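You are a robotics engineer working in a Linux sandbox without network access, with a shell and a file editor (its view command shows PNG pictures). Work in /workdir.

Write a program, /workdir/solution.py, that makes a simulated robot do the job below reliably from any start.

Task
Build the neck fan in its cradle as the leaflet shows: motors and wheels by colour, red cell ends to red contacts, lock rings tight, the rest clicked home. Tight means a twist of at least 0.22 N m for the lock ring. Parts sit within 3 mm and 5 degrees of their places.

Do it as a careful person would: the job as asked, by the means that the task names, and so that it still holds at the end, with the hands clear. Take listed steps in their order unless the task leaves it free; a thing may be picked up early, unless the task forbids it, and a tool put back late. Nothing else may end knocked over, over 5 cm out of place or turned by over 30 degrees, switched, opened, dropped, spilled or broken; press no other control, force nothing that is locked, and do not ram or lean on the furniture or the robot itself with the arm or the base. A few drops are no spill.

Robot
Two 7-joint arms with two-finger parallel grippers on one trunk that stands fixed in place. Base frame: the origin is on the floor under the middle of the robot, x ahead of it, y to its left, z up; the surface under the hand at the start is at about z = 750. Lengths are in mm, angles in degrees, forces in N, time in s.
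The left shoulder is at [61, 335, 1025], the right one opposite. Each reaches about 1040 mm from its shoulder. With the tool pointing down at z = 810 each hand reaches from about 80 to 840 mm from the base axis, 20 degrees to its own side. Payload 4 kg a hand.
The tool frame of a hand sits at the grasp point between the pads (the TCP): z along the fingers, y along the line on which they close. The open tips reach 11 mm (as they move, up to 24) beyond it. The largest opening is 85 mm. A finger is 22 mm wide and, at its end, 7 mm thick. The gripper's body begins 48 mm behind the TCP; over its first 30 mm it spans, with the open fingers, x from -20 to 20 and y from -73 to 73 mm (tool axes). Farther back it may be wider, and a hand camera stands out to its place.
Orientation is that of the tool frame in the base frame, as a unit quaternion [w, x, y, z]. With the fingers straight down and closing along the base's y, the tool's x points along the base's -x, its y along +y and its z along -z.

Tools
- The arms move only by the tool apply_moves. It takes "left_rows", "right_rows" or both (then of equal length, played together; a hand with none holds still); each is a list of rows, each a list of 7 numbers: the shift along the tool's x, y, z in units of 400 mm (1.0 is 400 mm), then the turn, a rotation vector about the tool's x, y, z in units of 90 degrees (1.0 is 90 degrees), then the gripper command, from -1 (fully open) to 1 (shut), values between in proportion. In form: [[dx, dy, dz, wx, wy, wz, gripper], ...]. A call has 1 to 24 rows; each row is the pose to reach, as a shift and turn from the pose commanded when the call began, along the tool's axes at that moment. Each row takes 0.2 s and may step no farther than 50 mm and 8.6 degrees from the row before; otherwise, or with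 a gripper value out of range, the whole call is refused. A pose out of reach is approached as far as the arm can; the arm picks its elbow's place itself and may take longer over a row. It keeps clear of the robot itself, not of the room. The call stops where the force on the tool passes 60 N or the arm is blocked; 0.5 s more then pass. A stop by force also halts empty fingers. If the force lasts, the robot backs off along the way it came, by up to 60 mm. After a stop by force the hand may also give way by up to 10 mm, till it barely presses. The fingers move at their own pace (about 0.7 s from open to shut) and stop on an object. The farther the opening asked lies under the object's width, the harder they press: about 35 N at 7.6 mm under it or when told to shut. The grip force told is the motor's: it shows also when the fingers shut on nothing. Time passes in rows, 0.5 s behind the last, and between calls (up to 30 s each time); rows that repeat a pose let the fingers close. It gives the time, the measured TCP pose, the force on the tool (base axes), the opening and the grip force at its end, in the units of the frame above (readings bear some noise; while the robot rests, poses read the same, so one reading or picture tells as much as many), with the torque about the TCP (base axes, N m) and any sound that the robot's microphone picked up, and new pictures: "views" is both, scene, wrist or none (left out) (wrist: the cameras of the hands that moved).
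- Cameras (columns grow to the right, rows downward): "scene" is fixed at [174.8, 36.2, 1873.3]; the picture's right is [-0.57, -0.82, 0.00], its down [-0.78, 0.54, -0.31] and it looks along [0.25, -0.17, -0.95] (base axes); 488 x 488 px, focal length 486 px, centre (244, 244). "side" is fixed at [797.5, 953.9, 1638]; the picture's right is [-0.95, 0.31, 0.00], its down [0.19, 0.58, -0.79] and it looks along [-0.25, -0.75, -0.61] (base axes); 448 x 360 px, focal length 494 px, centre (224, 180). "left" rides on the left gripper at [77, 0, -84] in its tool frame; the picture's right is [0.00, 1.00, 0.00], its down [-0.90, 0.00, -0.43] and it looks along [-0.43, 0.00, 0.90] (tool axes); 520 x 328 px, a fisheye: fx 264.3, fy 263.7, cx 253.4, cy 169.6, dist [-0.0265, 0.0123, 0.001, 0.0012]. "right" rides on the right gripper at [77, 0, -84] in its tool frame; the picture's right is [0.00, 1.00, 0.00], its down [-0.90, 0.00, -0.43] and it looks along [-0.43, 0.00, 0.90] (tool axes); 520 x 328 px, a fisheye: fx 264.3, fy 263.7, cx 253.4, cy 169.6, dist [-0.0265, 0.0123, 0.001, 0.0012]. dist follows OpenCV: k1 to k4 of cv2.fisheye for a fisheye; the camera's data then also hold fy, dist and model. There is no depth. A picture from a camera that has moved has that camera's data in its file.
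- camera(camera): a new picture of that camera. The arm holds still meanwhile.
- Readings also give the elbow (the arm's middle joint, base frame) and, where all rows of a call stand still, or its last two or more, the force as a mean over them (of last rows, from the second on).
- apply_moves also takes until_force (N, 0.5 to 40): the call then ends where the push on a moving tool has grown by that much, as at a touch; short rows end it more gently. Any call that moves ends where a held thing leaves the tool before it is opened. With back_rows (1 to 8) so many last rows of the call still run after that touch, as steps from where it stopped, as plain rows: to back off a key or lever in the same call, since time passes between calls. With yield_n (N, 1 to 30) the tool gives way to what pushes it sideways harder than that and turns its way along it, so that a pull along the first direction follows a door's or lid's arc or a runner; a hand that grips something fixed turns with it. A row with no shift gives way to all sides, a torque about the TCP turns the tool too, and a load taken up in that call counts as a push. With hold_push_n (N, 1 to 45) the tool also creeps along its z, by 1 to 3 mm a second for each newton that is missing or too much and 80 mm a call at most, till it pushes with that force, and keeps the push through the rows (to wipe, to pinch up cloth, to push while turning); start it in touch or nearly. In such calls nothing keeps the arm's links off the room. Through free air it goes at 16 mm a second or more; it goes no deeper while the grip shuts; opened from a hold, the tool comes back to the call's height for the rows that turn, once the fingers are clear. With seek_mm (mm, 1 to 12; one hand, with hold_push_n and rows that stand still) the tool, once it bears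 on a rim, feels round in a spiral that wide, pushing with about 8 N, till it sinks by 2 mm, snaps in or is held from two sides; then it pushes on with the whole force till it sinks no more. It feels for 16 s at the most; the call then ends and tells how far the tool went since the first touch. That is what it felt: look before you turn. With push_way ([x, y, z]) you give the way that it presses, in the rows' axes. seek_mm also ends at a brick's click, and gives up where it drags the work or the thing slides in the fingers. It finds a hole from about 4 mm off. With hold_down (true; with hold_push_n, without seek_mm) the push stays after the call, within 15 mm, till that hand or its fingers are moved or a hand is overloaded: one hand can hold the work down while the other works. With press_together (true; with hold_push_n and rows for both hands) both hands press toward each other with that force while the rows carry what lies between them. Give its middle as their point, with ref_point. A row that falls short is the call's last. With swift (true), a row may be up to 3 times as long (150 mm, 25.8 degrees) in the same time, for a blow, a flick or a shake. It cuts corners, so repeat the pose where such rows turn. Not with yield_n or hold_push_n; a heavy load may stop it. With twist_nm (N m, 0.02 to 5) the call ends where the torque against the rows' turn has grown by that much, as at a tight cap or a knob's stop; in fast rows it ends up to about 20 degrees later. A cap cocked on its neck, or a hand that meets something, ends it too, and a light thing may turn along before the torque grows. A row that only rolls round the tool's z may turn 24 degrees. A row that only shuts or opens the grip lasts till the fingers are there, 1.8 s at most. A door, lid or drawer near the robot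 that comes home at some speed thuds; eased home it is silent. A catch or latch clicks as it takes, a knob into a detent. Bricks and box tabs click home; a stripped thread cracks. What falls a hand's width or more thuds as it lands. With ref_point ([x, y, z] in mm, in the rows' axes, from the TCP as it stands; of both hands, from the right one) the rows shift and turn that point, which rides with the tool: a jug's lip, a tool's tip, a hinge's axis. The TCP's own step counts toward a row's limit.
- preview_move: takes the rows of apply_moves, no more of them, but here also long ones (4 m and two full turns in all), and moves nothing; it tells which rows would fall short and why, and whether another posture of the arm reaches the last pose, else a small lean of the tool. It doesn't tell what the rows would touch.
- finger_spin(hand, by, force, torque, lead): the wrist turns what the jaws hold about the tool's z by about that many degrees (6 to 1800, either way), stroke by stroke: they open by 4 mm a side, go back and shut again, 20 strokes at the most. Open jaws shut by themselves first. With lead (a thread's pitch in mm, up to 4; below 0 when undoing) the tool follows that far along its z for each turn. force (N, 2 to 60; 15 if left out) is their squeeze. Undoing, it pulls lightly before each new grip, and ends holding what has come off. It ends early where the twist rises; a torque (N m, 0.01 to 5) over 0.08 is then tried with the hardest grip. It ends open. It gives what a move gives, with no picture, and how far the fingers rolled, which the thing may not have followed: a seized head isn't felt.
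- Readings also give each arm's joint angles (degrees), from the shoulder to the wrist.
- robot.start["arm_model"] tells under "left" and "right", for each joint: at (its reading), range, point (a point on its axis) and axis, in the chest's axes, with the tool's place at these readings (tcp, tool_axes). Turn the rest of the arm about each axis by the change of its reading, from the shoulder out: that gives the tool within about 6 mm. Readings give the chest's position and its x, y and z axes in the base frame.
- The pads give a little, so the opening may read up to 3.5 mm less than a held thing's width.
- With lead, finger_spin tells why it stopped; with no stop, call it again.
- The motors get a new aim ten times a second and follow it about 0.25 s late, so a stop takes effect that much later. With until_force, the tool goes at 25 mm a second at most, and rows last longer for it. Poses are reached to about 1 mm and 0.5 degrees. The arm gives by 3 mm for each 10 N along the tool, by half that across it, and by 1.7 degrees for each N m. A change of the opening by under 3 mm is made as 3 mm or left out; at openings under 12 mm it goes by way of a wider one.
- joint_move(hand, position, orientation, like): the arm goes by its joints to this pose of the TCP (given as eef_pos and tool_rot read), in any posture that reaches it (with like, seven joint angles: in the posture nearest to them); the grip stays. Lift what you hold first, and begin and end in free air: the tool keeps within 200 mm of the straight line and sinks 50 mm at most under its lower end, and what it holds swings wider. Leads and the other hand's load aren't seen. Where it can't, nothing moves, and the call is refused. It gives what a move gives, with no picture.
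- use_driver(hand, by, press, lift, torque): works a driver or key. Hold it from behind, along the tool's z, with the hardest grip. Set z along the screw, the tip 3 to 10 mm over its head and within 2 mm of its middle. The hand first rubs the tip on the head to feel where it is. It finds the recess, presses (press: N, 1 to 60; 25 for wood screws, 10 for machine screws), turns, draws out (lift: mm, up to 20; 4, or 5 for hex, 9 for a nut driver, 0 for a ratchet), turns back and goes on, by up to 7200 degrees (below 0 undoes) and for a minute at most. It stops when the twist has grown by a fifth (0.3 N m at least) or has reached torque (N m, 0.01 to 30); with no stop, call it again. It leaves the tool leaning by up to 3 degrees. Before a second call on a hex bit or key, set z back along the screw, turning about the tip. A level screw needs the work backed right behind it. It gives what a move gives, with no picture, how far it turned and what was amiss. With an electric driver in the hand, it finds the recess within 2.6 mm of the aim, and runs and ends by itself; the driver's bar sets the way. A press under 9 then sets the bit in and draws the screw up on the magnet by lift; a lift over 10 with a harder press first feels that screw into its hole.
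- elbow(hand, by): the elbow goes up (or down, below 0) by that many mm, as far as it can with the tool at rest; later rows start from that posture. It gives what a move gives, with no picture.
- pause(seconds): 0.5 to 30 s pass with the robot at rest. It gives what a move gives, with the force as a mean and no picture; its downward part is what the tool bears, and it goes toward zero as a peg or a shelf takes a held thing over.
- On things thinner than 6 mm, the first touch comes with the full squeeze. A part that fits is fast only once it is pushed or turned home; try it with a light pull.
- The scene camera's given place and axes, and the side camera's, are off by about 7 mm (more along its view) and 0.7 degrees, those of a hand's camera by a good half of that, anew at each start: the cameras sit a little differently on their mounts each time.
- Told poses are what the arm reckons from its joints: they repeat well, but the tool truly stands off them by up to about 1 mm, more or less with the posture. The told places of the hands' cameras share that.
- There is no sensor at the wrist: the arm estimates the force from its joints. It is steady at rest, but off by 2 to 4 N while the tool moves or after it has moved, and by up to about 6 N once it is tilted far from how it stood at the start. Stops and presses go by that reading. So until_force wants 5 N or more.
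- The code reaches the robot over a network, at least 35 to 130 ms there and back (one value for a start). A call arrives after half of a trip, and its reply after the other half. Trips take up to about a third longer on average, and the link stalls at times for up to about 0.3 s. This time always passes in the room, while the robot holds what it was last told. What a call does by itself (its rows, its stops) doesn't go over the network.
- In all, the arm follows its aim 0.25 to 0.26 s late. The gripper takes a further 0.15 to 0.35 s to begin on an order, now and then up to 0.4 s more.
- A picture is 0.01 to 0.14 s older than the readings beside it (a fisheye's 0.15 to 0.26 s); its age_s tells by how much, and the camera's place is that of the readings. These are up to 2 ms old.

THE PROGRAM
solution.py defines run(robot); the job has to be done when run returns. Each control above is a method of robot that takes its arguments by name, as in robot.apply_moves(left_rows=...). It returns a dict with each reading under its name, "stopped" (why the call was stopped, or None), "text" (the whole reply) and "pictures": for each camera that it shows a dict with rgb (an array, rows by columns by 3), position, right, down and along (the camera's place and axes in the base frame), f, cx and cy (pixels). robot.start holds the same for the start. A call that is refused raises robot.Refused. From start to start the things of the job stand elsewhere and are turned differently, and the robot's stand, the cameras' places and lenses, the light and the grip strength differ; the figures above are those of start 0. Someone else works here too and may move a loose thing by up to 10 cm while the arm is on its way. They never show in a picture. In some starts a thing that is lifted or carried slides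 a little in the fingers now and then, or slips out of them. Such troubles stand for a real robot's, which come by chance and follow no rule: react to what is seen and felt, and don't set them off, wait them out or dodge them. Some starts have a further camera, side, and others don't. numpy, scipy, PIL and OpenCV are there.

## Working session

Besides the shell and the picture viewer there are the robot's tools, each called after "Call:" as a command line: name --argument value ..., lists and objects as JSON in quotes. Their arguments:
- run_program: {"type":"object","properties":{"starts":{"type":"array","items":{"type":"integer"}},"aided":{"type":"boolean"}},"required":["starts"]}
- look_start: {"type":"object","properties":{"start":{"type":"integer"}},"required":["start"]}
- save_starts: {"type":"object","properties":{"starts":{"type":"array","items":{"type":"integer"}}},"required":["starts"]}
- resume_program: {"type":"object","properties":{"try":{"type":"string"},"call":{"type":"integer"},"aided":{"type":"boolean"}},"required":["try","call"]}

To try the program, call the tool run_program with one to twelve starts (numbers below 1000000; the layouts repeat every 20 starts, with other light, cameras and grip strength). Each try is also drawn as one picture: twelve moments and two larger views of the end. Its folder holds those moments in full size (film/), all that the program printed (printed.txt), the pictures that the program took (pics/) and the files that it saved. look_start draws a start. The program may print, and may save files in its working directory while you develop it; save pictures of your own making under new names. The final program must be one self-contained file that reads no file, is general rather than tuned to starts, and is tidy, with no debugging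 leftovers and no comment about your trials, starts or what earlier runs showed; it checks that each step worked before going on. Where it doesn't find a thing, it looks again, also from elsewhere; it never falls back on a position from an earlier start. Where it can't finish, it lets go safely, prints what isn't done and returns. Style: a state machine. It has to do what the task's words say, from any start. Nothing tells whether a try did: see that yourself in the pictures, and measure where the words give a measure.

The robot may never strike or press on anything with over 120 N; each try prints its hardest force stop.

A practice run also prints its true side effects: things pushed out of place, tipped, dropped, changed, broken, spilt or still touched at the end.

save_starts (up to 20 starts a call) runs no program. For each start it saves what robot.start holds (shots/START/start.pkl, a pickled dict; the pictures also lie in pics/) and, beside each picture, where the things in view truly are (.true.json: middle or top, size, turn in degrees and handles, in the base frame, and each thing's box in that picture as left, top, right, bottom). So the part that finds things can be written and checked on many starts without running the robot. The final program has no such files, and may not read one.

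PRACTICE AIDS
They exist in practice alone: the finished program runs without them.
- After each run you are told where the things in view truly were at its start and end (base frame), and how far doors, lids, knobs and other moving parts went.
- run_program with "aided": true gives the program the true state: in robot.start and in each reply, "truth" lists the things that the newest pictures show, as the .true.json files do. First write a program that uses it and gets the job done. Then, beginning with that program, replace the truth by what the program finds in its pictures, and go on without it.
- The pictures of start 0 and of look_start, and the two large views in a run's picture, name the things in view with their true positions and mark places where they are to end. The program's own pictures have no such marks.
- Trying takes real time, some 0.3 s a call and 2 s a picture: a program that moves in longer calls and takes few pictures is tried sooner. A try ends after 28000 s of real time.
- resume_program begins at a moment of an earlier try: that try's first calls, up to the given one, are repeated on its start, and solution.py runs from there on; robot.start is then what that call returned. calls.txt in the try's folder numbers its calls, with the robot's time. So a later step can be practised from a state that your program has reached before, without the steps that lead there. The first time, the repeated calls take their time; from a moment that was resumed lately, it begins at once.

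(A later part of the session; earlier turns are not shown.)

```bash
cd /workdir; ls -R runs | head; python3 - <<'E'
import pickle,numpy as np
for i in range(20):
    s=pickle.load(open(f'shots/{i}/start.pkl','rb'))
    p=s['pictures']
    print(i,'scene',p['scene']['position'],p['scene']['f'],'side',p['side']['position'],p['side']['f'], 'L',p['left']['f'],p['left']['cx'],p['left']['cy'],p['left']['dist'],np.round(p['left']['position']-s['left_eef_pos'],1),p['left']['along'],'R',p['right']['f'],np.round(p['right']['position']-s['right_eef_pos'],1), s['left_elbow'])
E
```

```text
runs:
002_start1

runs/002_start1:
pics

runs/002_start1/pics:
000_left.json
000_left.png
000_right.json
0 scene [ 174.8   36.2 1873.3] 486.3 side [ 797.5  953.9 1638. ] 494.5 L 264.3 253.4 169.6 [-0.0265  0.0123  0.001   0.0012] [-75.7   0.9  85.7] [ 0.4318 -0.0013 -0.9019] R 264.3 [-77.2   0.8  85.3] [218.0, 318.1, 1415.1]
1 scene [  85.4  -63.6 1781.9] 449.8 side [ 177.3  779.8 1371.8] 394.4 L 264.3 253.4 169.6 [-0.0265  0.0123  0.001   0.0012] [-76.2  -1.2  85.4] [ 4.292e-01  9.000e-04 -9.033e-01] R 264.3 [-76.   -0.2  85.7] [264.0, 352.1, 1392.0]
2 scene [ 278.9 -142.2 1849.4] 548.8 side [ 333.3  644.7 1571.5] 435.8 L 264.3 253.4 169.6 [-0.0265  0.0123  0.001   0.0012] [-78.2   0.4  85.4] [ 4.301e-01 -6.000e-04 -9.028e-01] R 264.3 [-77.3  -0.3  85.4] [195.9, 347.1, 1422.9]
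3 scene [ 731.   -74.5 1878.9] 473.6 side [  17.7 -128.  2212.1] 494.5 L 264.3 253.4 169.6 [-0.0265  0.0123  0.001   0.0012] [-76.4  -1.   85.6] [ 0.4305 -0.0012 -0.9026] R 264.3 [-76.3  -0.1  85.4] [209.1, 289.8, 1416.2]
4 scene [ 596.4  154.7 1945.4] 443.3 side [ 217.4  800.5 1566. ] 381.4 L 264.3 253.4 169.6 [-0.0265  0.0123  0.001   0.0012] [-75.8  -0.4  85.8] [ 0.4289 -0.001  -0.9033] R 264.3 [-76.2   0.4  85.5] [172.0, 402.0, 1423.9]
5 scene [ 653.  -535.3 1738.9] 488.3 side [ 347.2  611.  1700.3] 424.2 L 264.3 253.4 169.6 [-0.0265  0.0123  0.001   0.0012] [-76.1   0.   85.4] [ 4.305e-01 -8.000e-04 -9.026e-01] R 264.3 [-76.6   0.5  85.2] [181.9, 317.2, 1427.0]
6 scene [ 277.7 -319.3 1823.1] 434.0 side [ 789.8  646.5 1473.6] 340.9 L 264.3 253.4 169.6 [-0.0265  0.0123  0.001   0.0012] [-76.5  -0.6  85. ] [ 4.311e-01 -3.000e-04 -9.024e-01] R 264.3 [-76.2   0.2  85. ] [254.0, 362.0, 1397.0]
7 scene [ 789.4  672.2 1934. ] 661.3 side [ 312.9  787.3 1108.9] 448.6 L 264.3 253.4 169.6 [-0.0265  0.0123  0.001   0.0012] [-75.8   0.4  85.4] [ 0.4303 -0.0013 -0.9027] R 264.3 [-75.7   0.2  83.7] [297.0, 287.0, 1370.0]
8 scene [ 704.7  127.1 1850.2] 464.0 side [  87.4  -57.1 1850.4] 404.3 L 264.3 253.4 169.6 [-0.0265  0.0123  0.001   0.0012] [-76.2  -1.5  85.6] [ 0.4297  0.0014 -0.9029] R 264.3 [-76.4  -0.1  85.2] [238.0, 363.0, 1405.0]
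9 scene [  47.9 -107.6 1837.4] 481.1 side [ 810.8 -569.4 1682. ] 335.1 L 264.3 253.4 169.6 [-0.0265  0.0123  0.001   0.0012] [-75.9  -0.2  85.4] [ 0.4313 -0.0014 -0.9022] R 264.3 [-76.6   0.5  85.5] [291.9, 309.9, 1376.1]
10 scene [ 734.9 -290.1 1850.1] 466.8 side [-321.1  730.5 2239.6] 494.5 L 264.3 253.4 169.6 [-0.0265  0.0123  0.001   0.0012] [-77.8   0.3  85.3] [ 4.305e-01 -3.000e-04 -9.026e-01] R 264.3 [-77.4  -0.5  85.5] [169.1, 338.0, 1431.0]
11 scene [  70.8   84.3 1868. ] 450.8 side [ 857.7  623.8 1555.5] 351.6 L 264.3 253.4 169.6 [-0.0265  0.0123  0.001   0.0012] [-76.2  -0.4  85.4] [ 4.302e-01  1.000e-04 -9.027e-01] R 264.3 [-76.7   0.2  85.1] [199.0, 342.0, 1421.9]
12 scene [ 802.6  -10.7 1830.1] 461.8 side [ -16.5  663.4 1425.1] 494.5 L 264.3 253.4 169.6 [-0.0265  0.0123  0.001   0.0012] [-76.6   0.7  85. ] [ 4.322e-01 -9.000e-04 -9.018e-01] R 264.3 [-76.8   0.5  85.5] [137.1, 341.0, 1437.9]
13 scene [ 595.4  -99.2 2207.9] 639.9 side [ -26.8  790.5 1123.4] 494.5 L 264.3 253.4 169.6 [-0.0265  0.0123  0.001   0.0012] [-77.   -0.9  85.5] [ 0.4309 -0.0011 -0.9024] R 264.3 [-76.3  -0.6  85.6] [175.1, 320.0, 1430.0]
14 scene [  80.   -57.9 1876.1] 450.6 side [ 269.  1084.1 1613. ] 494.5 L 264.3 253.4 169.6 [-0.0265  0.0123  0.001   0.0012] [-75.6   0.   85.8] [ 4.277e-01  4.000e-04 -9.039e-01] R 264.3 [-76.6   0.5  85.2] [264.0, 317.0, 1392.8]
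15 scene [ 806.4  471.8 1743.1] 493.6 side [ 259.  -254.8 1904.4] 386.9 L 264.3 253.4 169.6 [-0.0265  0.0123  0.001   0.0012] [-77.4  -0.5  85. ] [ 4.309e-01 -1.000e-04 -9.025e-01] R 264.3 [-76.7  -0.1  85.3] [189.1, 338.2, 1424.8]
16 scene [  99.5   22.7 1841.5] 495.4 side [  32.3 1024.7 1765.4] 494.5 L 264.3 253.4 169.6 [-0.0265  0.0123  0.001   0.0012] [-76.7  -1.4  85.6] [ 4.308e-01 -7.000e-04 -9.025e-01] R 264.3 [-76.4  -0.6  85.4] [201.1, 342.0, 1420.8]
17 scene [ 122.6   26.9 1800.5] 446.3 side [ 764.5 -615.5 1633.8] 339.3 L 264.3 253.4 169.6 [-0.0265  0.0123  0.001   0.0012] [-75.8  -0.3  85.9] [ 0.4281  0.0013 -0.9037] R 264.3 [-76.3   0.3  85.4] [248.1, 343.0, 1401.0]
18 scene [ 489.3  349.5 1907.5] 375.8 side [ 263.1  825.3 1551.1] 367.1 L 264.3 253.4 169.6 [-0.0265  0.0123  0.001   0.0012] [-76.8   1.6  85.5] [ 0.4308 -0.001  -0.9024] R 264.3 [-77.7   0.5  85.4] [202.1, 397.0, 1414.8]
19 scene [ 291.   851.3 1451.2] 538.2 side [ 876.9  684.8 1993.1] 433.6 L 264.3 253.4 169.6 [-0.0265  0.0123  0.001   0.0012] [-76.9   0.7  85.3] [ 4.291e-01  6.000e-04 -9.033e-01] R 264.3 [-77.2   0.3  85.6] [160.9, 336.0, 1433.1]
```

```bash
cd /workdir; cat > lib0.py <<'E'
import numpy as np, math
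from scipy.spatial.transform import Rotation as Rot
DOWN=np.diag([-1.,1.,-1.])
def Rz(d): return Rot.from_euler('z',d,degrees=True).as_matrix()
def Ry(d): return Rot.from_euler('y',d,degrees=True).as_matrix()
def Rx(d): return Rot.from_euler('x',d,degrees=True).as_matrix()
def down(yaw=0,pitch=0): return Rz(yaw)@Ry(pitch)@DOWN
def q2R(q): return Rot.from_quat([q[1],q[2],q[3],q[0]]).as_matrix()
class Bot:
    def __init__(s,robot):
        s.r=robot; s.last=robot.start; s.g={'left':-1.,'right':-1.}
        for h in s.g:
            if s.last[h+'_grip_force']>3: s.g[h]=1.
    def pos(s,h): return np.array(s.last[h+'_eef_pos'],float)
    def R(s,h): return q2R(s.last[h+'_tool_rot'])
    def call(s,name,**kw):
        r=getattr(s.r,name)(**kw)
        if 'left_eef_pos' in r: s.last=r
        return r
    def show(s,h,tag=''):
        r=s.last; R=s.R(h)@DOWN
        e=Rot.from_matrix(R).as_euler('xyz',degrees=True)
        extra=[l for l in r['text'].split('\n') if not l.startswith(('left_','right_','chest','time_s','pictures'))]
        print(tag,f"t={r['time_s']}",h,r[h+'_eef_pos'],np.round(e,2),'F',r[h+'_contact_force'],'T',r[h+'_ft_torque'],'op',r[h+'_opening'],'gf',r[h+'_grip_force'],'stop',r['stopped'],extra)
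    def move(s,h,p=None,R=None,g=None,step=45.,astep=8.,hold=0,views='none',**kw):
        if g is not None: s.g[h]=g
        while True:
            p0,R0=s.pos(h),s.R(h)
            d=np.zeros(3) if p is None else R0.T@(np.array(p,float)-p0)
            w=np.zeros(3) if R is None else np.degrees(Rot.from_matrix(R0.T@R).as_rotvec())
            n=max(1,math.ceil(np.linalg.norm(d)/step),math.ceil(np.linalg.norm(w)/astep))
            m=min(n,24-hold)
            rows=[[*(d*(i+1)/n/400),*(w*(i+1)/n/90),s.g[h]] for i in range(m)]
            if m==n: rows+=[rows[-1]]*hold
            rows=[[float(x) for x in r] for r in rows]
            r=s.call('apply_moves',**{h+'_rows':rows},views=views if m==n else 'none',**kw)
            if m==n or r['stopped']: return r
    def grip(s,h,op):
        s.g[h]=float(np.clip(1-2*op/85.,-1,1))
        return s.call('apply_moves',**{h+'_rows':[[0,0,0,0,0,0,s.g[h]]]},views='none')
    def pic(s,c): return s.r.camera(camera=c)
    def look(s,h,target,dist,yaw=0,pitch=0):
        R=down(yaw,pitch); al=R@np.array([-0.43,0,0.903]); c=np.array(target)-al*dist
        s.move(h,c-R@np.array([77,0,-84.]),R,hold=1)
        s.show(h,'look'); return s.pic(h)
E
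cat > solution.py <<'E'
import sys; sys.path.insert(0,'/workdir')
from lib0 import *
def run(robot):
    b=Bot(robot)
    b.move('left',[350,400,1050],down(0)); b.show('left')
    h='right'
    # leaflet
    for y in (-10,-129,-250):
        for (x,z) in ((760,940),(722,840)):
            r=b.look(h,[x,y,z],190,0,-35)
    print(r.keys()); print(r['text'])
    b.move(h,[500,-200,950],down(0))
    for (x,y) in ((480,-227),(620,-227),(480,-130),(620,-130),(550,-21)):
        b.move(h,[x+25,y,815],down(0),hold=1); b.show(h); b.pic(h)
    b.pic('side'); b.pic('scene')
    b.move(h,[500,-200,950],down(0))
E
```

```text
(no output)
```

Call:
run_program --starts '[0]' --aided true

```text
start 0: the program ran to its end; ended at 26 s after 27 calls; force stops 0; side effects: none; picture: runs/003_start0/film.png
truly, at the start (base frame, mm): intake grille middle [389.0, -331.0, 759.0], turned 127.0 degrees; intake grille middle [647.0, 219.0, 759.0], turned -109.0 degrees; red motor middle [344.0, -202.0, 761.0], turned 113.0 degrees; blue motor middle [373.0, -39.0, 761.0], turned 66.0 degrees; red blower wheel middle [364.0, -470.0, 761.0], turned -49.0 degrees; blue blower wheel middle [527.0, 72.0, 761.0], turned 113.0 degrees; lock ring middle [683.0, -420.0, 758.0], turned -35.0 degrees; lock ring middle [536.0, 309.0, 758.0], turned 178.0 degrees; battery cell middle [646.0, -317.0, 763.0], turned -77.0 degrees; battery cell middle [695.0, 37.0, 759.0], turned 110.0 degrees; arm cover middle [536.0, -444.0, 759.0], turned 88.0 degrees; arm cover middle [427.0, 176.0, 759.0], turned -108.0 degrees; switch board middle [345.0, 361.0, 764.0], turned 148.0 degrees; switch cover middle [386.0, -594.0, 759.0], turned 139.0 degrees; neck band middle [550.0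, -129.0, 772.0], turned 0.0 degrees; cell rest middle [645.0, 59.0, 754.0], turned 23.0 degrees
truly, at the end (base frame, mm): intake grille middle [389.0, -331.0, 759.0], turned 127.0 degrees; intake grille middle [647.0, 219.0, 759.0], turned -109.0 degrees; red motor middle [344.0, -202.0, 761.0], turned 113.0 degrees; blue motor middle [373.0, -39.0, 761.0], turned 66.0 degrees; red blower wheel middle [364.0, -470.0, 761.0], turned -49.0 degrees; blue blower wheel middle [527.0, 72.0, 761.0], turned 113.0 degrees; lock ring middle [683.0, -420.0, 758.0], turned -35.0 degrees; lock ring middle [536.0, 309.0, 758.0], turned 178.0 degrees; battery cell middle [646.0, -317.0, 763.0], turned -77.0 degrees; battery cell middle [695.0, 37.0, 759.0], turned 110.0 degrees; arm cover middle [536.0, -444.0, 759.0], turned 88.0 degrees; arm cover middle [427.0, 176.0, 759.0], turned -108.0 degrees; switch board middle [345.0, 361.0, 764.0], turned 148.0 degrees; switch cover middle [386.0, -594.0, 759.0], turned 139.0 degrees; neck band middle [550.0, -129.0, 772.0], turned 0.0 degrees; cell rest middle [646.0, -317.0, 754.0], turned 13.0 degrees
 t=3.5 left [349.7, 400.5, 1049.9] [-0.11 -0.23 -0.11] F [0.1, -0.8, -0.3] T [-0.21, 0.0, -0.28] op 85.2 gf 0.0 stop None ["left joints allow a turn about the tool's z of: [60.0, -360.0]"]
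look t=6.2 right [705.6, -9.8, 1009.1] [ -0.26 -34.91   0.44] F [0.3, 2.8, 1.8] T [-0.23, 0.35, -0.3] op 85.2 gf 0.0 stop None ["right joints allow a turn about the tool's z of: [350.0, -60.0]"]
look t=7.7 right [667.6, -9.6, 909.4] [ -0.05 -35.17  -0.22] F [1.5, 1.2, 0.5] T [0.03, 0.37, -0.06] op 85.2 gf 0.1 stop None ["right joints allow a turn about the tool's z of: [360.0, -80.0]"]
look t=9.3 right [706.4, -128.9, 1008.3] [  0.35 -34.91  -0.35] F [1.2, 0.5, 1.2] T [0.14, 0.31, -0.04] op 85.2 gf 0.1 stop None ["right joints allow a turn about the tool's z of: [360.0, -60.0]"]
look t=10.7 right [668.0, -129.2, 909.5] [  0.18 -35.17   0.18] F [1.7, 1.2, 3.1] T [0.08, 0.54, -0.06] op 85.2 gf 0.0 stop None ["right joints allow a turn about the tool's z of: [360.0, -80.0]"]
look t=12.5 right [705.7, -250.6, 1008.7] [ -0.13 -34.91   0.04] F [2.6, 1.3, -0.1] T [0.11, 0.45, -0.23] op 85.2 gf 0.0 stop None ["right joints allow a turn about the tool's z of: [360.0, -50.0]"]
look t=13.9 right [667.5, -249.3, 908.8] [ -0.13 -34.91   0.04] F [1.0, 1.5, 0.2] T [-0.03, 0.27, -0.1] op 85.2 gf 0.1 stop None ["right joints allow a turn about the tool's z of: [360.0, -70.0]"]
dict_keys(['stopped', 'text', 'taken', 'truth', 'pictures'])
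taken
 t=17.2 right [504.2, -226.4, 814.9] [-0.11  0.11 -0.  ] F [0.1, 1.6, 2.1] T [-0.2, -0.08, -0.08] op 85.2 gf 0.1 stop None ["right joints allow a turn about the tool's z of: [360.0, -60.0]"]
 t=18.8 right [645.4, -227.3, 814.2] [-0.11  0.23 -0.  ] F [0.4, 3.6, 1.8] T [-0.43, -0.03, -0.01] op 85.2 gf 0.0 stop None ["right joints allow a turn about the tool's z of: [360.0, -40.0]"]
 t=20.4 right [505.4, -129.6, 815.8] [ 0.34 -0.11 -0.11] F [0.5, 0.2, 2.1] T [0.16, -0.04, 0.1] op 85.2 gf 0.1 stop None ["right joints allow a turn about the tool's z of: [360.0, -70.0]"]
 t=22.1 right [644.9, -130.4, 814.1] [-0.11  0.11 -0.  ] F [1.4, 0.9, 2.3] T [-0.09, 0.15, -0.08] op 85.2 gf 0.0 stop None ["right joints allow a turn about the tool's z of: [360.0, -50.0]"]
 t=23.7 right [574.6, -20.5, 815.9] [-0.11  0.    0.  ] F [1.4, 1.6, 0.9] T [-0.12, 0.15, -0.07] op 85.2 gf 0.0 stop None ["right joints allow a turn about the tool's z of: [350.0, -60.0]"]
```

```bash
cd /workdir; ls runs/003_start0 runs/003_start0/*/; cat runs/003_start0/calls.txt | head -8; cat > mos.py <<'E'
import sys,cv2,numpy as np,glob
# mos.py out cols scale files...
out,cols,sc=sys.argv[1],int(sys.argv[2]),float(sys.argv[3])
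crop=None; fs=sys.argv[4:]
if fs[0].startswith('crop='): crop=[int(x) for x in fs[0][5:].split(',')]; fs=fs[1:]
ims=[]
for f in fs:
    im=cv2.imread(f)
    if crop: im=im[crop[1]:crop[3],crop[0]:crop[2]]
    im=cv2.resize(im,None,fx=sc,fy=sc,interpolation=cv2.INTER_CUBIC if sc>1 else cv2.INTER_AREA)
    cv2.putText(im,f.split('/')[-1][:-4],(3,12),0,0.45,(0,255,255),1)
    ims.append(im)
H=max(i.shape[0] for i in ims);W=max(i.shape[1] for i in ims)
rows=-(-len(ims)//cols)
M=np.zeros((rows*H,cols*W,3),np.uint8)
for k,i in enumerate(ims): M[k//cols*H:k//cols*H+i.shape[0],k%cols*W:k%cols*W+i.shape[1]]=i
cv2.imwrite(out,M)
E
```

```text
runs/003_start0:
calls.txt
film
film.png
pics
printed.txt
solution.py

runs/003_start0/film/:
00_0s.png
01_0s.png
02_6s.png
03_6s.png
04_13s.png
05_13s.png
06_19s.png
07_19s.png
08_24s.png
09_24s.png
10_26s.png
11_26s.png

runs/003_start0/pics/:
000_left.json
000_left.png
000_right.json
000_right.png
000_scene.json
000_scene.png
000_side.json
000_side.png
004_right.json
004_right.png
006_right.json
006_right.png
008_right.json
008_right.png
010_right.json
010_right.png
013_right.json
013_right.png
015_right.json
015_right.png
018_right.json
018_right.png
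021_right.json
021_right.png
023_right.json
023_right.png
025_right.json
025_right.png
027_right.json
027_right.png
028_side.json
028_side.png
029_scene.json
029_scene.png
1 3.5 s apply_moves
2 6.2 s apply_moves
3 6.3 s camera
4 7.7 s apply_moves
5 7.7 s camera
6 9.3 s apply_moves
7 9.4 s camera
8 10.7 s apply_moves
```

```bash
cd /workdir; P=runs/003_start0/pics; python3 mos.py v/a.png 2 1.8 $P/004_right.png $P/008_right.png $P/013_right.png $P/006_right.png $P/010_right.png $P/015_right.png; python3 mos.py v/b.png 2 1.8 $P/018_right.png $P/021_right.png $P/023_right.png $P/025_right.png $P/027_right.png $P/028_side.png
```

```text
(no output)
```

View /workdir/v/a.png

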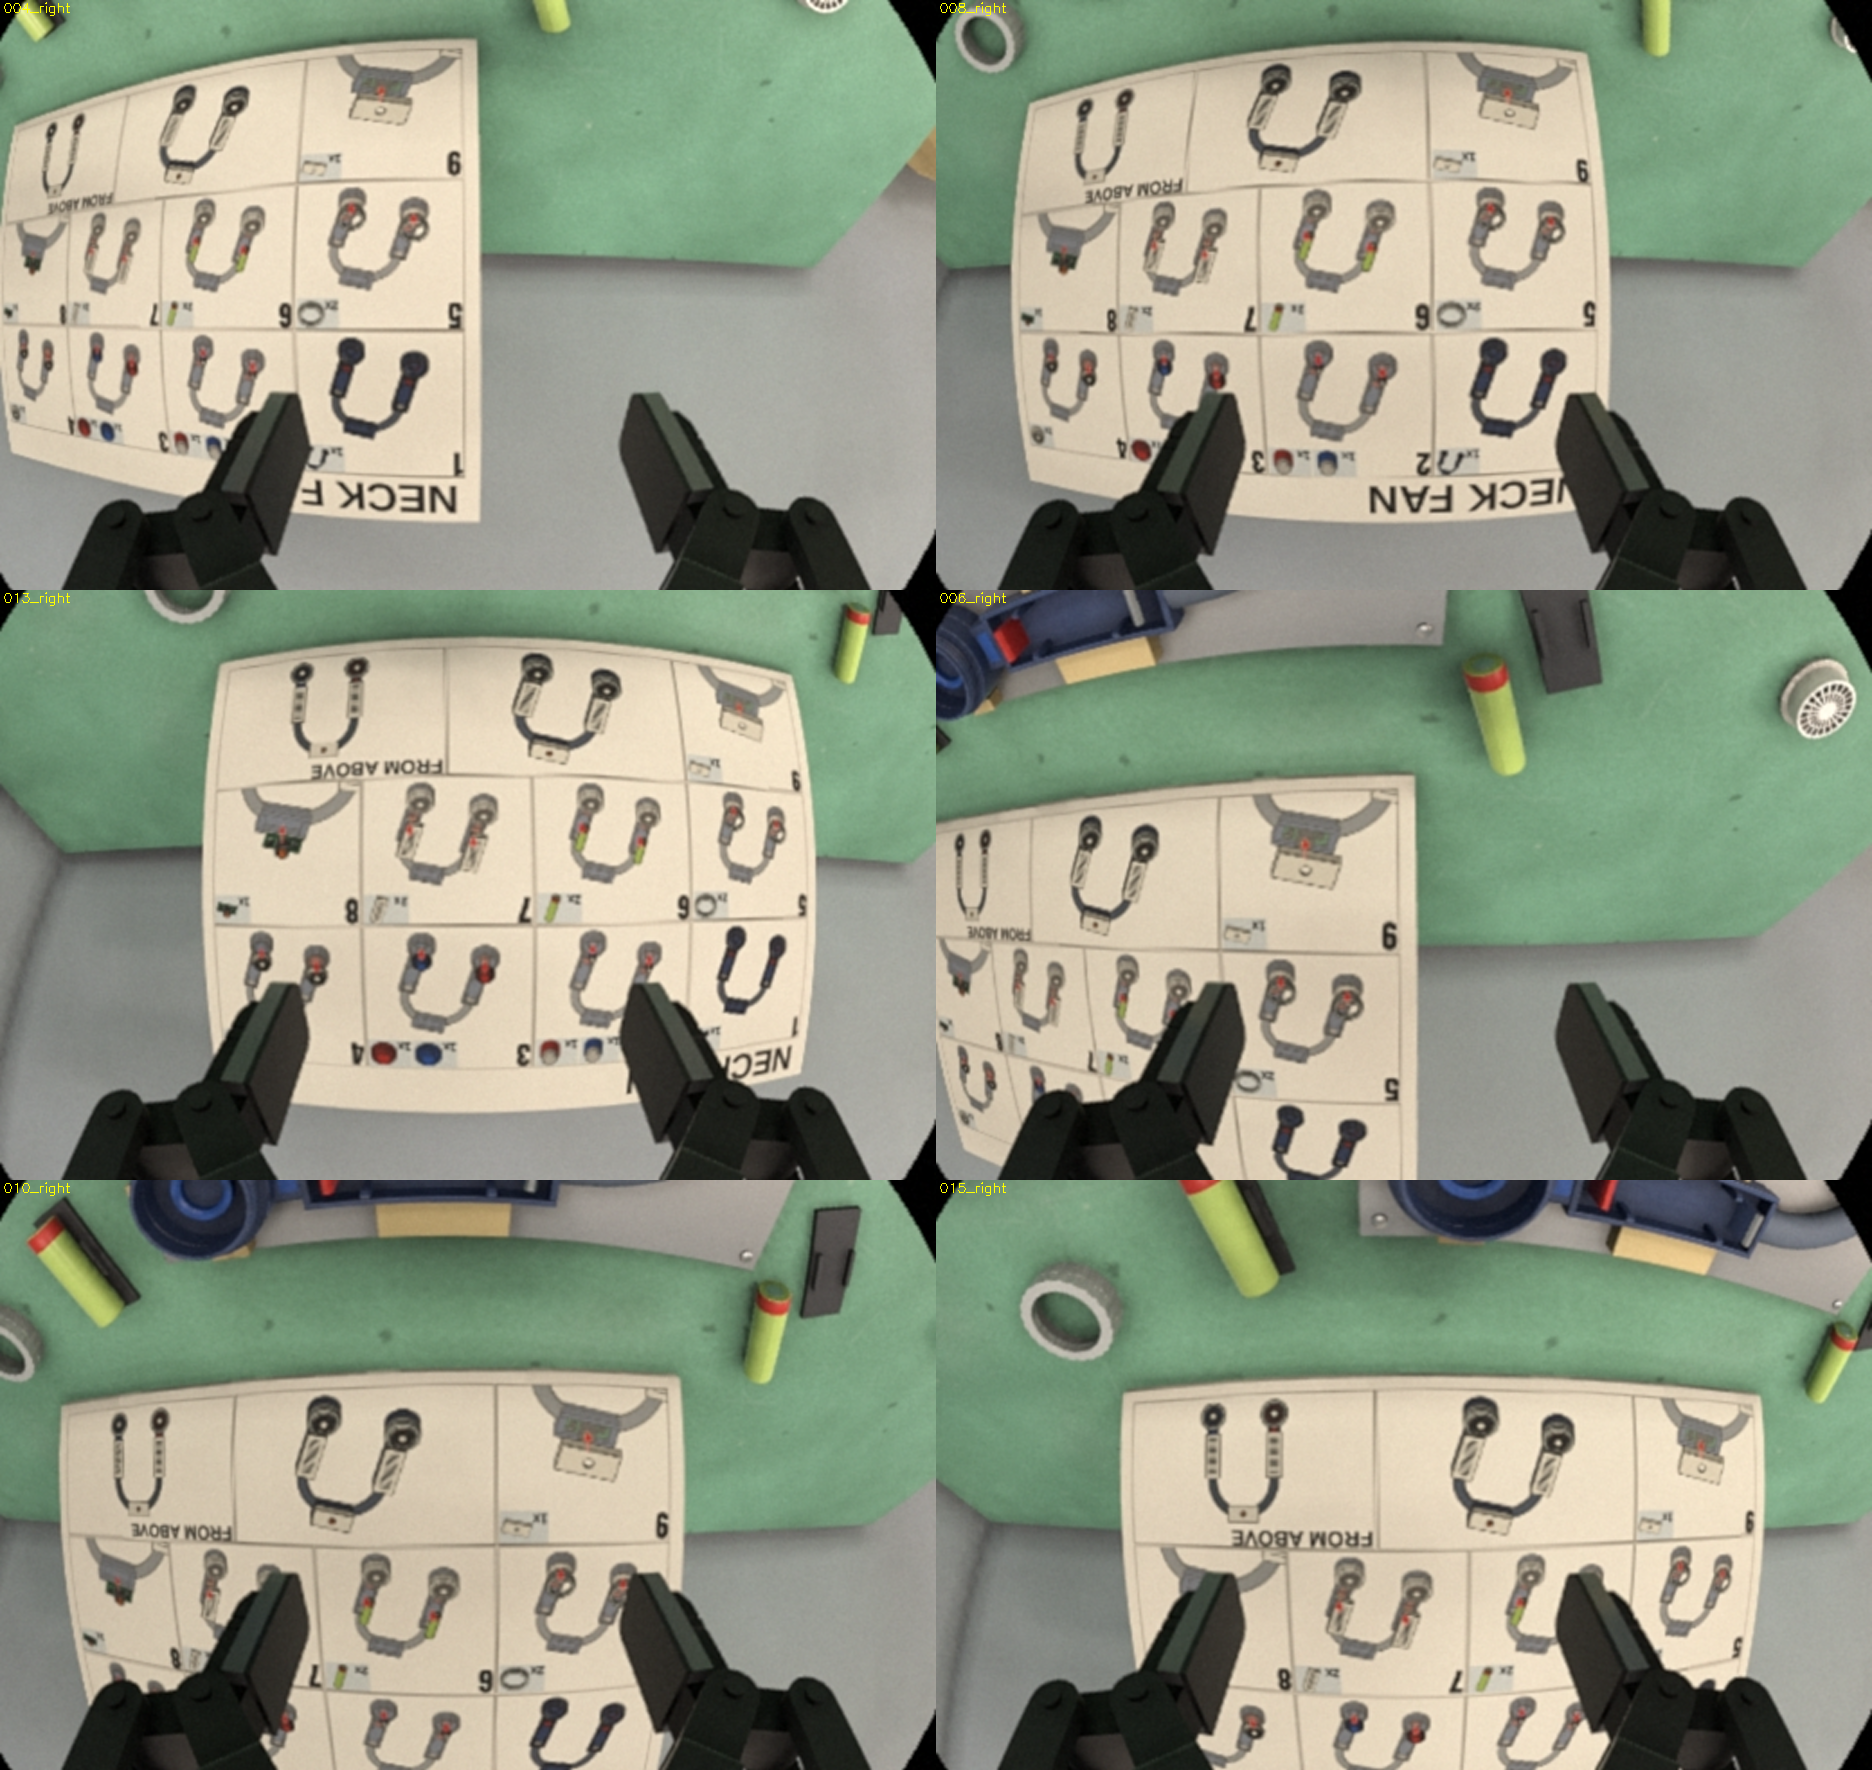

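View /workdir/v/b.png

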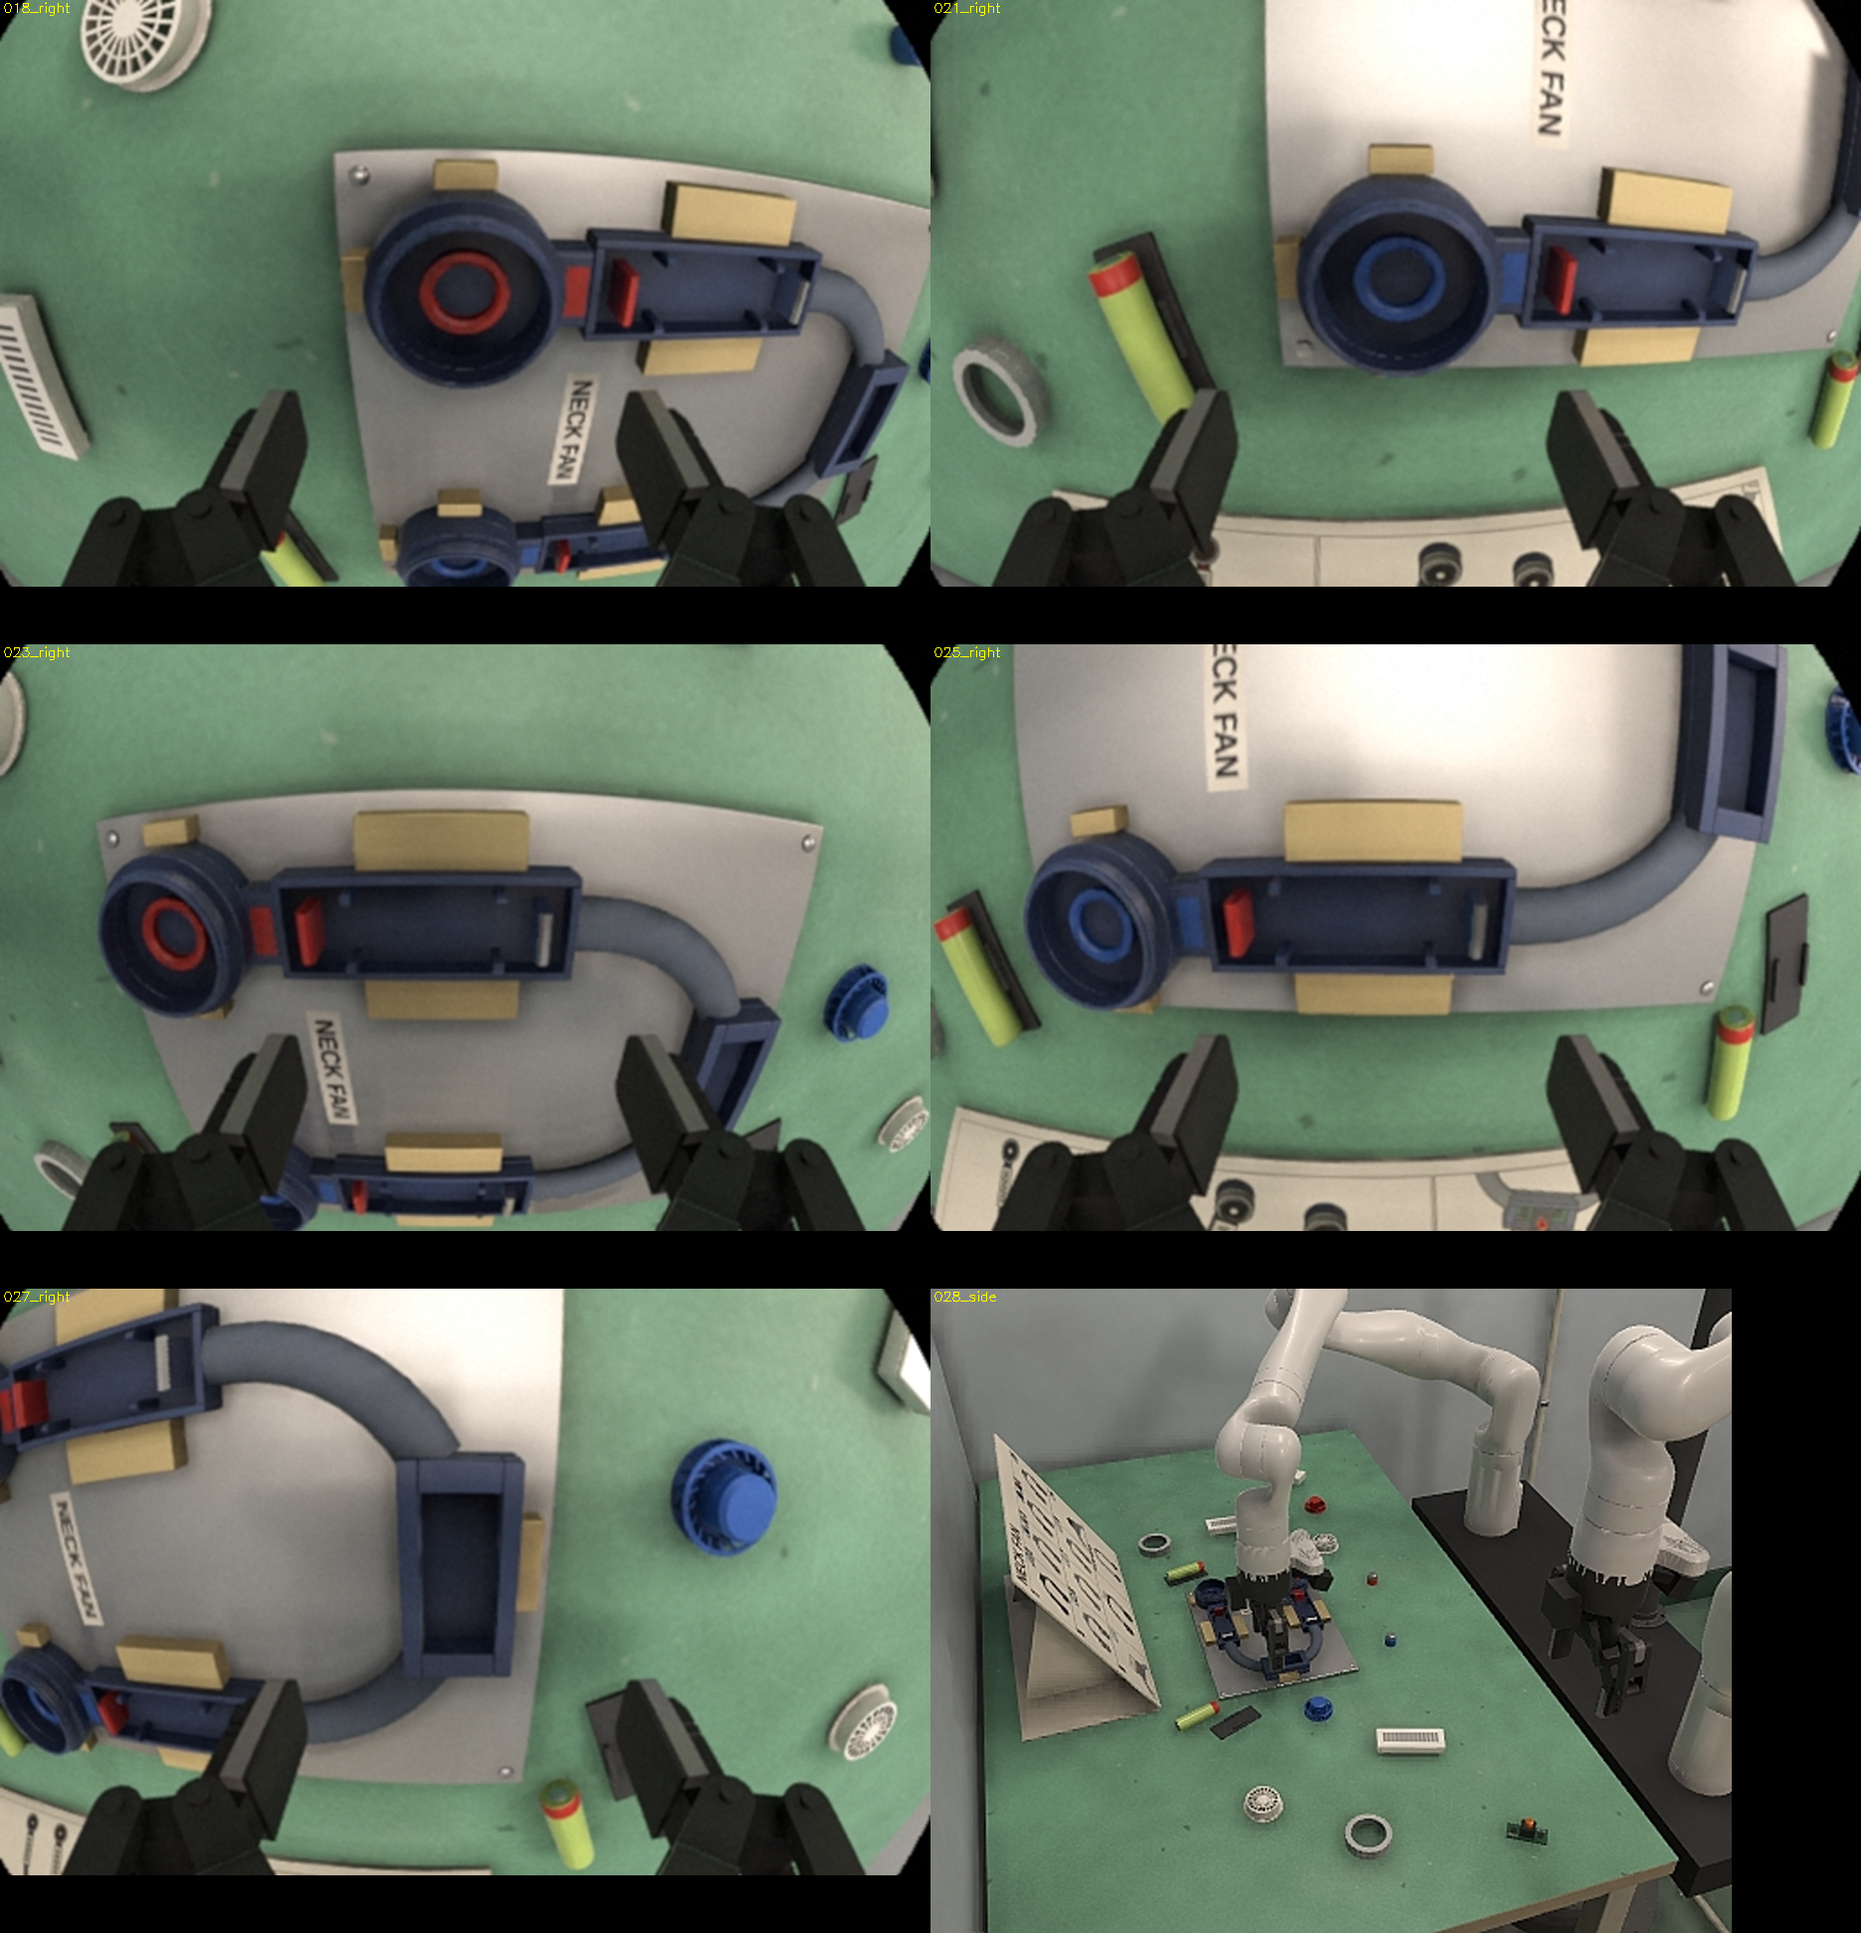

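```bash
cd /workdir; cat > solution.py <<'E'
import sys; sys.path.insert(0,'/workdir')
from lib0 import *
def run(robot):
    b=Bot(robot)
    def views(h,name,p,yaws):
        print('==',name)
        b.move(h,[p[0],p[1],880],down(yaws[0]))
        for yaw in yaws:
            b.move(h,None,down(yaw))
            # near-vertical view
            R=down(yaw); b.move(h,np.array([p[0],p[1],800])-R@np.array([45,0,0]),R,hold=1); b.show(h); b.pic(h)
            b.move(h,[p[0],p[1],840],R)
        yaw=yaws[-1]
        b.look(h,[p[0],p[1],765],125,yaw,-35)
        b.move(h,[p[0],p[1],880],down(0))
    b.move('right',[400,-450,1000],down(0))
    h='left'
    views(h,'board',[345,361],[0,58,148])
    views(h,'ring',[536,309],[90,0])
    views(h,'grille',[647,219],[90,0])
    views(h,'armcover',[427,176],[72,-18])
    views(h,'bluewheel',[527,72],[90,0])
    b.move(h,[400,400,1000],down(0))
    h='right'
    views(h,'bluemotor',[373,-39],[-90,0])
    views(h,'redwheel',[364,-470],[-90,0])
    views(h,'swcover',[386,-594],[-41,49])
    b.move(h,[500,-200,950],down(0))
    for (x,y,z) in ((742,-275,860),(705,5,790),(705,-130,790),(705,-270,790),(742,-175,860),(742,-75,860),(742,25,860)):
        b.look(h,[x,y,z],140,0,-35)
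    b.move(h,[500,-200,950],down(0))
E
```

```text
(no output)
```

Call:
run_program --starts '[0]'

```text
start 0: the program ran to its end; ended at 165 s after 118 calls; force stops 0; side effects: pressed on wallx+ with the arm or base; picture: runs/004_start0/film.png
truly, at the start (base frame, mm): intake grille middle [389.0, -331.0, 759.0], turned 127.0 degrees; intake grille middle [647.0, 219.0, 759.0], turned -109.0 degrees; red motor middle [344.0, -202.0, 761.0], turned 113.0 degrees; blue motor middle [373.0, -39.0, 761.0], turned 66.0 degrees; red blower wheel middle [364.0, -470.0, 761.0], turned -49.0 degrees; blue blower wheel middle [527.0, 72.0, 761.0], turned 113.0 degrees; lock ring middle [683.0, -420.0, 758.0], turned -35.0 degrees; lock ring middle [536.0, 309.0, 758.0], turned 178.0 degrees; battery cell middle [646.0, -317.0, 763.0], turned -77.0 degrees; battery cell middle [695.0, 37.0, 759.0], turned 110.0 degrees; arm cover middle [536.0, -444.0, 759.0], turned 88.0 degrees; arm cover middle [427.0, 176.0, 759.0], turned -108.0 degrees; switch board middle [345.0, 361.0, 764.0], turned 148.0 degrees; switch cover middle [386.0, -594.0, 759.0], turned 139.0 degrees; neck band middle [550.0, -129.0, 772.0], turned 0.0 degrees; cell rest middle [645.0, 59.0, 754.0], turned 23.0 degrees
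truly, at the end (base frame, mm): intake grille middle [389.0, -331.0, 759.0], turned 127.0 degrees; intake grille middle [717.0, 231.0, 759.0], turned -106.0 degrees; red motor middle [344.0, -202.0, 761.0], turned 113.0 degrees; blue motor middle [373.0, -39.0, 761.0], turned 66.0 degrees; red blower wheel middle [364.0, -470.0, 761.0], turned -49.0 degrees; blue blower wheel middle [527.0, 72.0, 761.0], turned 113.0 degrees; lock ring middle [683.0, -420.0, 758.0], turned -35.0 degrees; lock ring middle [536.0, 309.0, 758.0], turned 178.0 degrees; battery cell middle [646.0, -317.0, 763.0], turned -77.0 degrees; battery cell middle [695.0, 37.0, 759.0], turned 110.0 degrees; arm cover middle [536.0, -444.0, 759.0], turned 88.0 degrees; arm cover middle [427.0, 176.0, 759.0], turned -108.0 degrees; switch board middle [345.0, 361.0, 764.0], turned 148.0 degrees; switch cover middle [386.0, -594.0, 759.0], turned 139.0 degrees; cell rest middle [646.0, -317.0, 754.0], turned 13.0 degrees
rdest press of base, trunk or arm so far: 155 N', 'stops so far: 9', 'stopped in row 1 (right hand): the arm was blocked (upper arm on something outside); the commanded pose is now the measured one']
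look t=154.3 right [383.2, -588.6, 840.9] [-0.56  0.12 23.43] F [0.7, -0.5, 0.0] T [0.18, 0.03, 0.0] op 85.2 gf 0.1 stop stopped in row 1 (right hand): the arm was blocked (upper arm on something outside); the commanded pose is now the measured one ["right joints allow a turn about the tool's z of: [360.0, 0.0]", 'the right upper arm leant on something, up to 133 N', 'hardest press of base, trunk or arm so far: 155 N', 'stops so far: 10', 'stopped in row 1 (right hand): the arm was blocked (upper arm on something outside); the commanded pose is now the measured one']
look t=156.5 right [383.1, -588.6, 840.9] [-0.56  0.12 23.43] F [0.7, -0.4, -0.1] T [0.17, 0.04, 0.01] op 85.2 gf 0.0 stop stopped in row 1 (right hand): the arm was blocked (upper arm on something outside); the commanded pose is now the measured one ["right joints allow a turn about the tool's z of: [360.0, 0.0]", 'the right upper arm leant on something, up to 133 N', 'hardest press of base, trunk or arm so far: 155 N', 'stops so far: 11', 'stopped in row 1 (right hand): the arm was blocked (upper arm on something outside); the commanded pose is now the measured one']
look t=160.3 right [383.1, -588.6, 840.9] [-0.56  0.12 23.43] F [0.7, -0.4, 0.0] T [0.17, 0.03, 0.01] op 85.2 gf 0.1 stop stopped in row 1 (right hand): the arm was blocked (upper arm on something outside); the commanded pose is now the measured one ["right joints allow a turn about the tool's z of: [360.0, 0.0]", 'the right upper arm leant on something, up to 132 N', 'hardest press of base, trunk or arm so far: 155 N', 'stops so far: 12', 'stopped in row 1 (right hand): the arm was blocked (upper arm on something outside); the commanded pose is now the measured one']
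look t=162.5 right [383.1, -588.6, 840.9] [-0.56  0.12 23.43] F [0.8, -0.4, 0.0] T [0.17, 0.05, 0.02] op 85.2 gf 0.0 stop stopped in row 1 (right hand): the arm was blocked (upper arm on something outside); the commanded pose is now the measured one ["right joints allow a turn about the tool's z of: [360.0, 0.0]", 'the right upper arm leant on something, up to 132 N', 'hardest press of base, trunk or arm so far: 155 N', 'stops so far: 13', 'stopped in row 1 (right hand): the arm was blocked (upper arm on something outside); the commanded pose is now the measured one']
```

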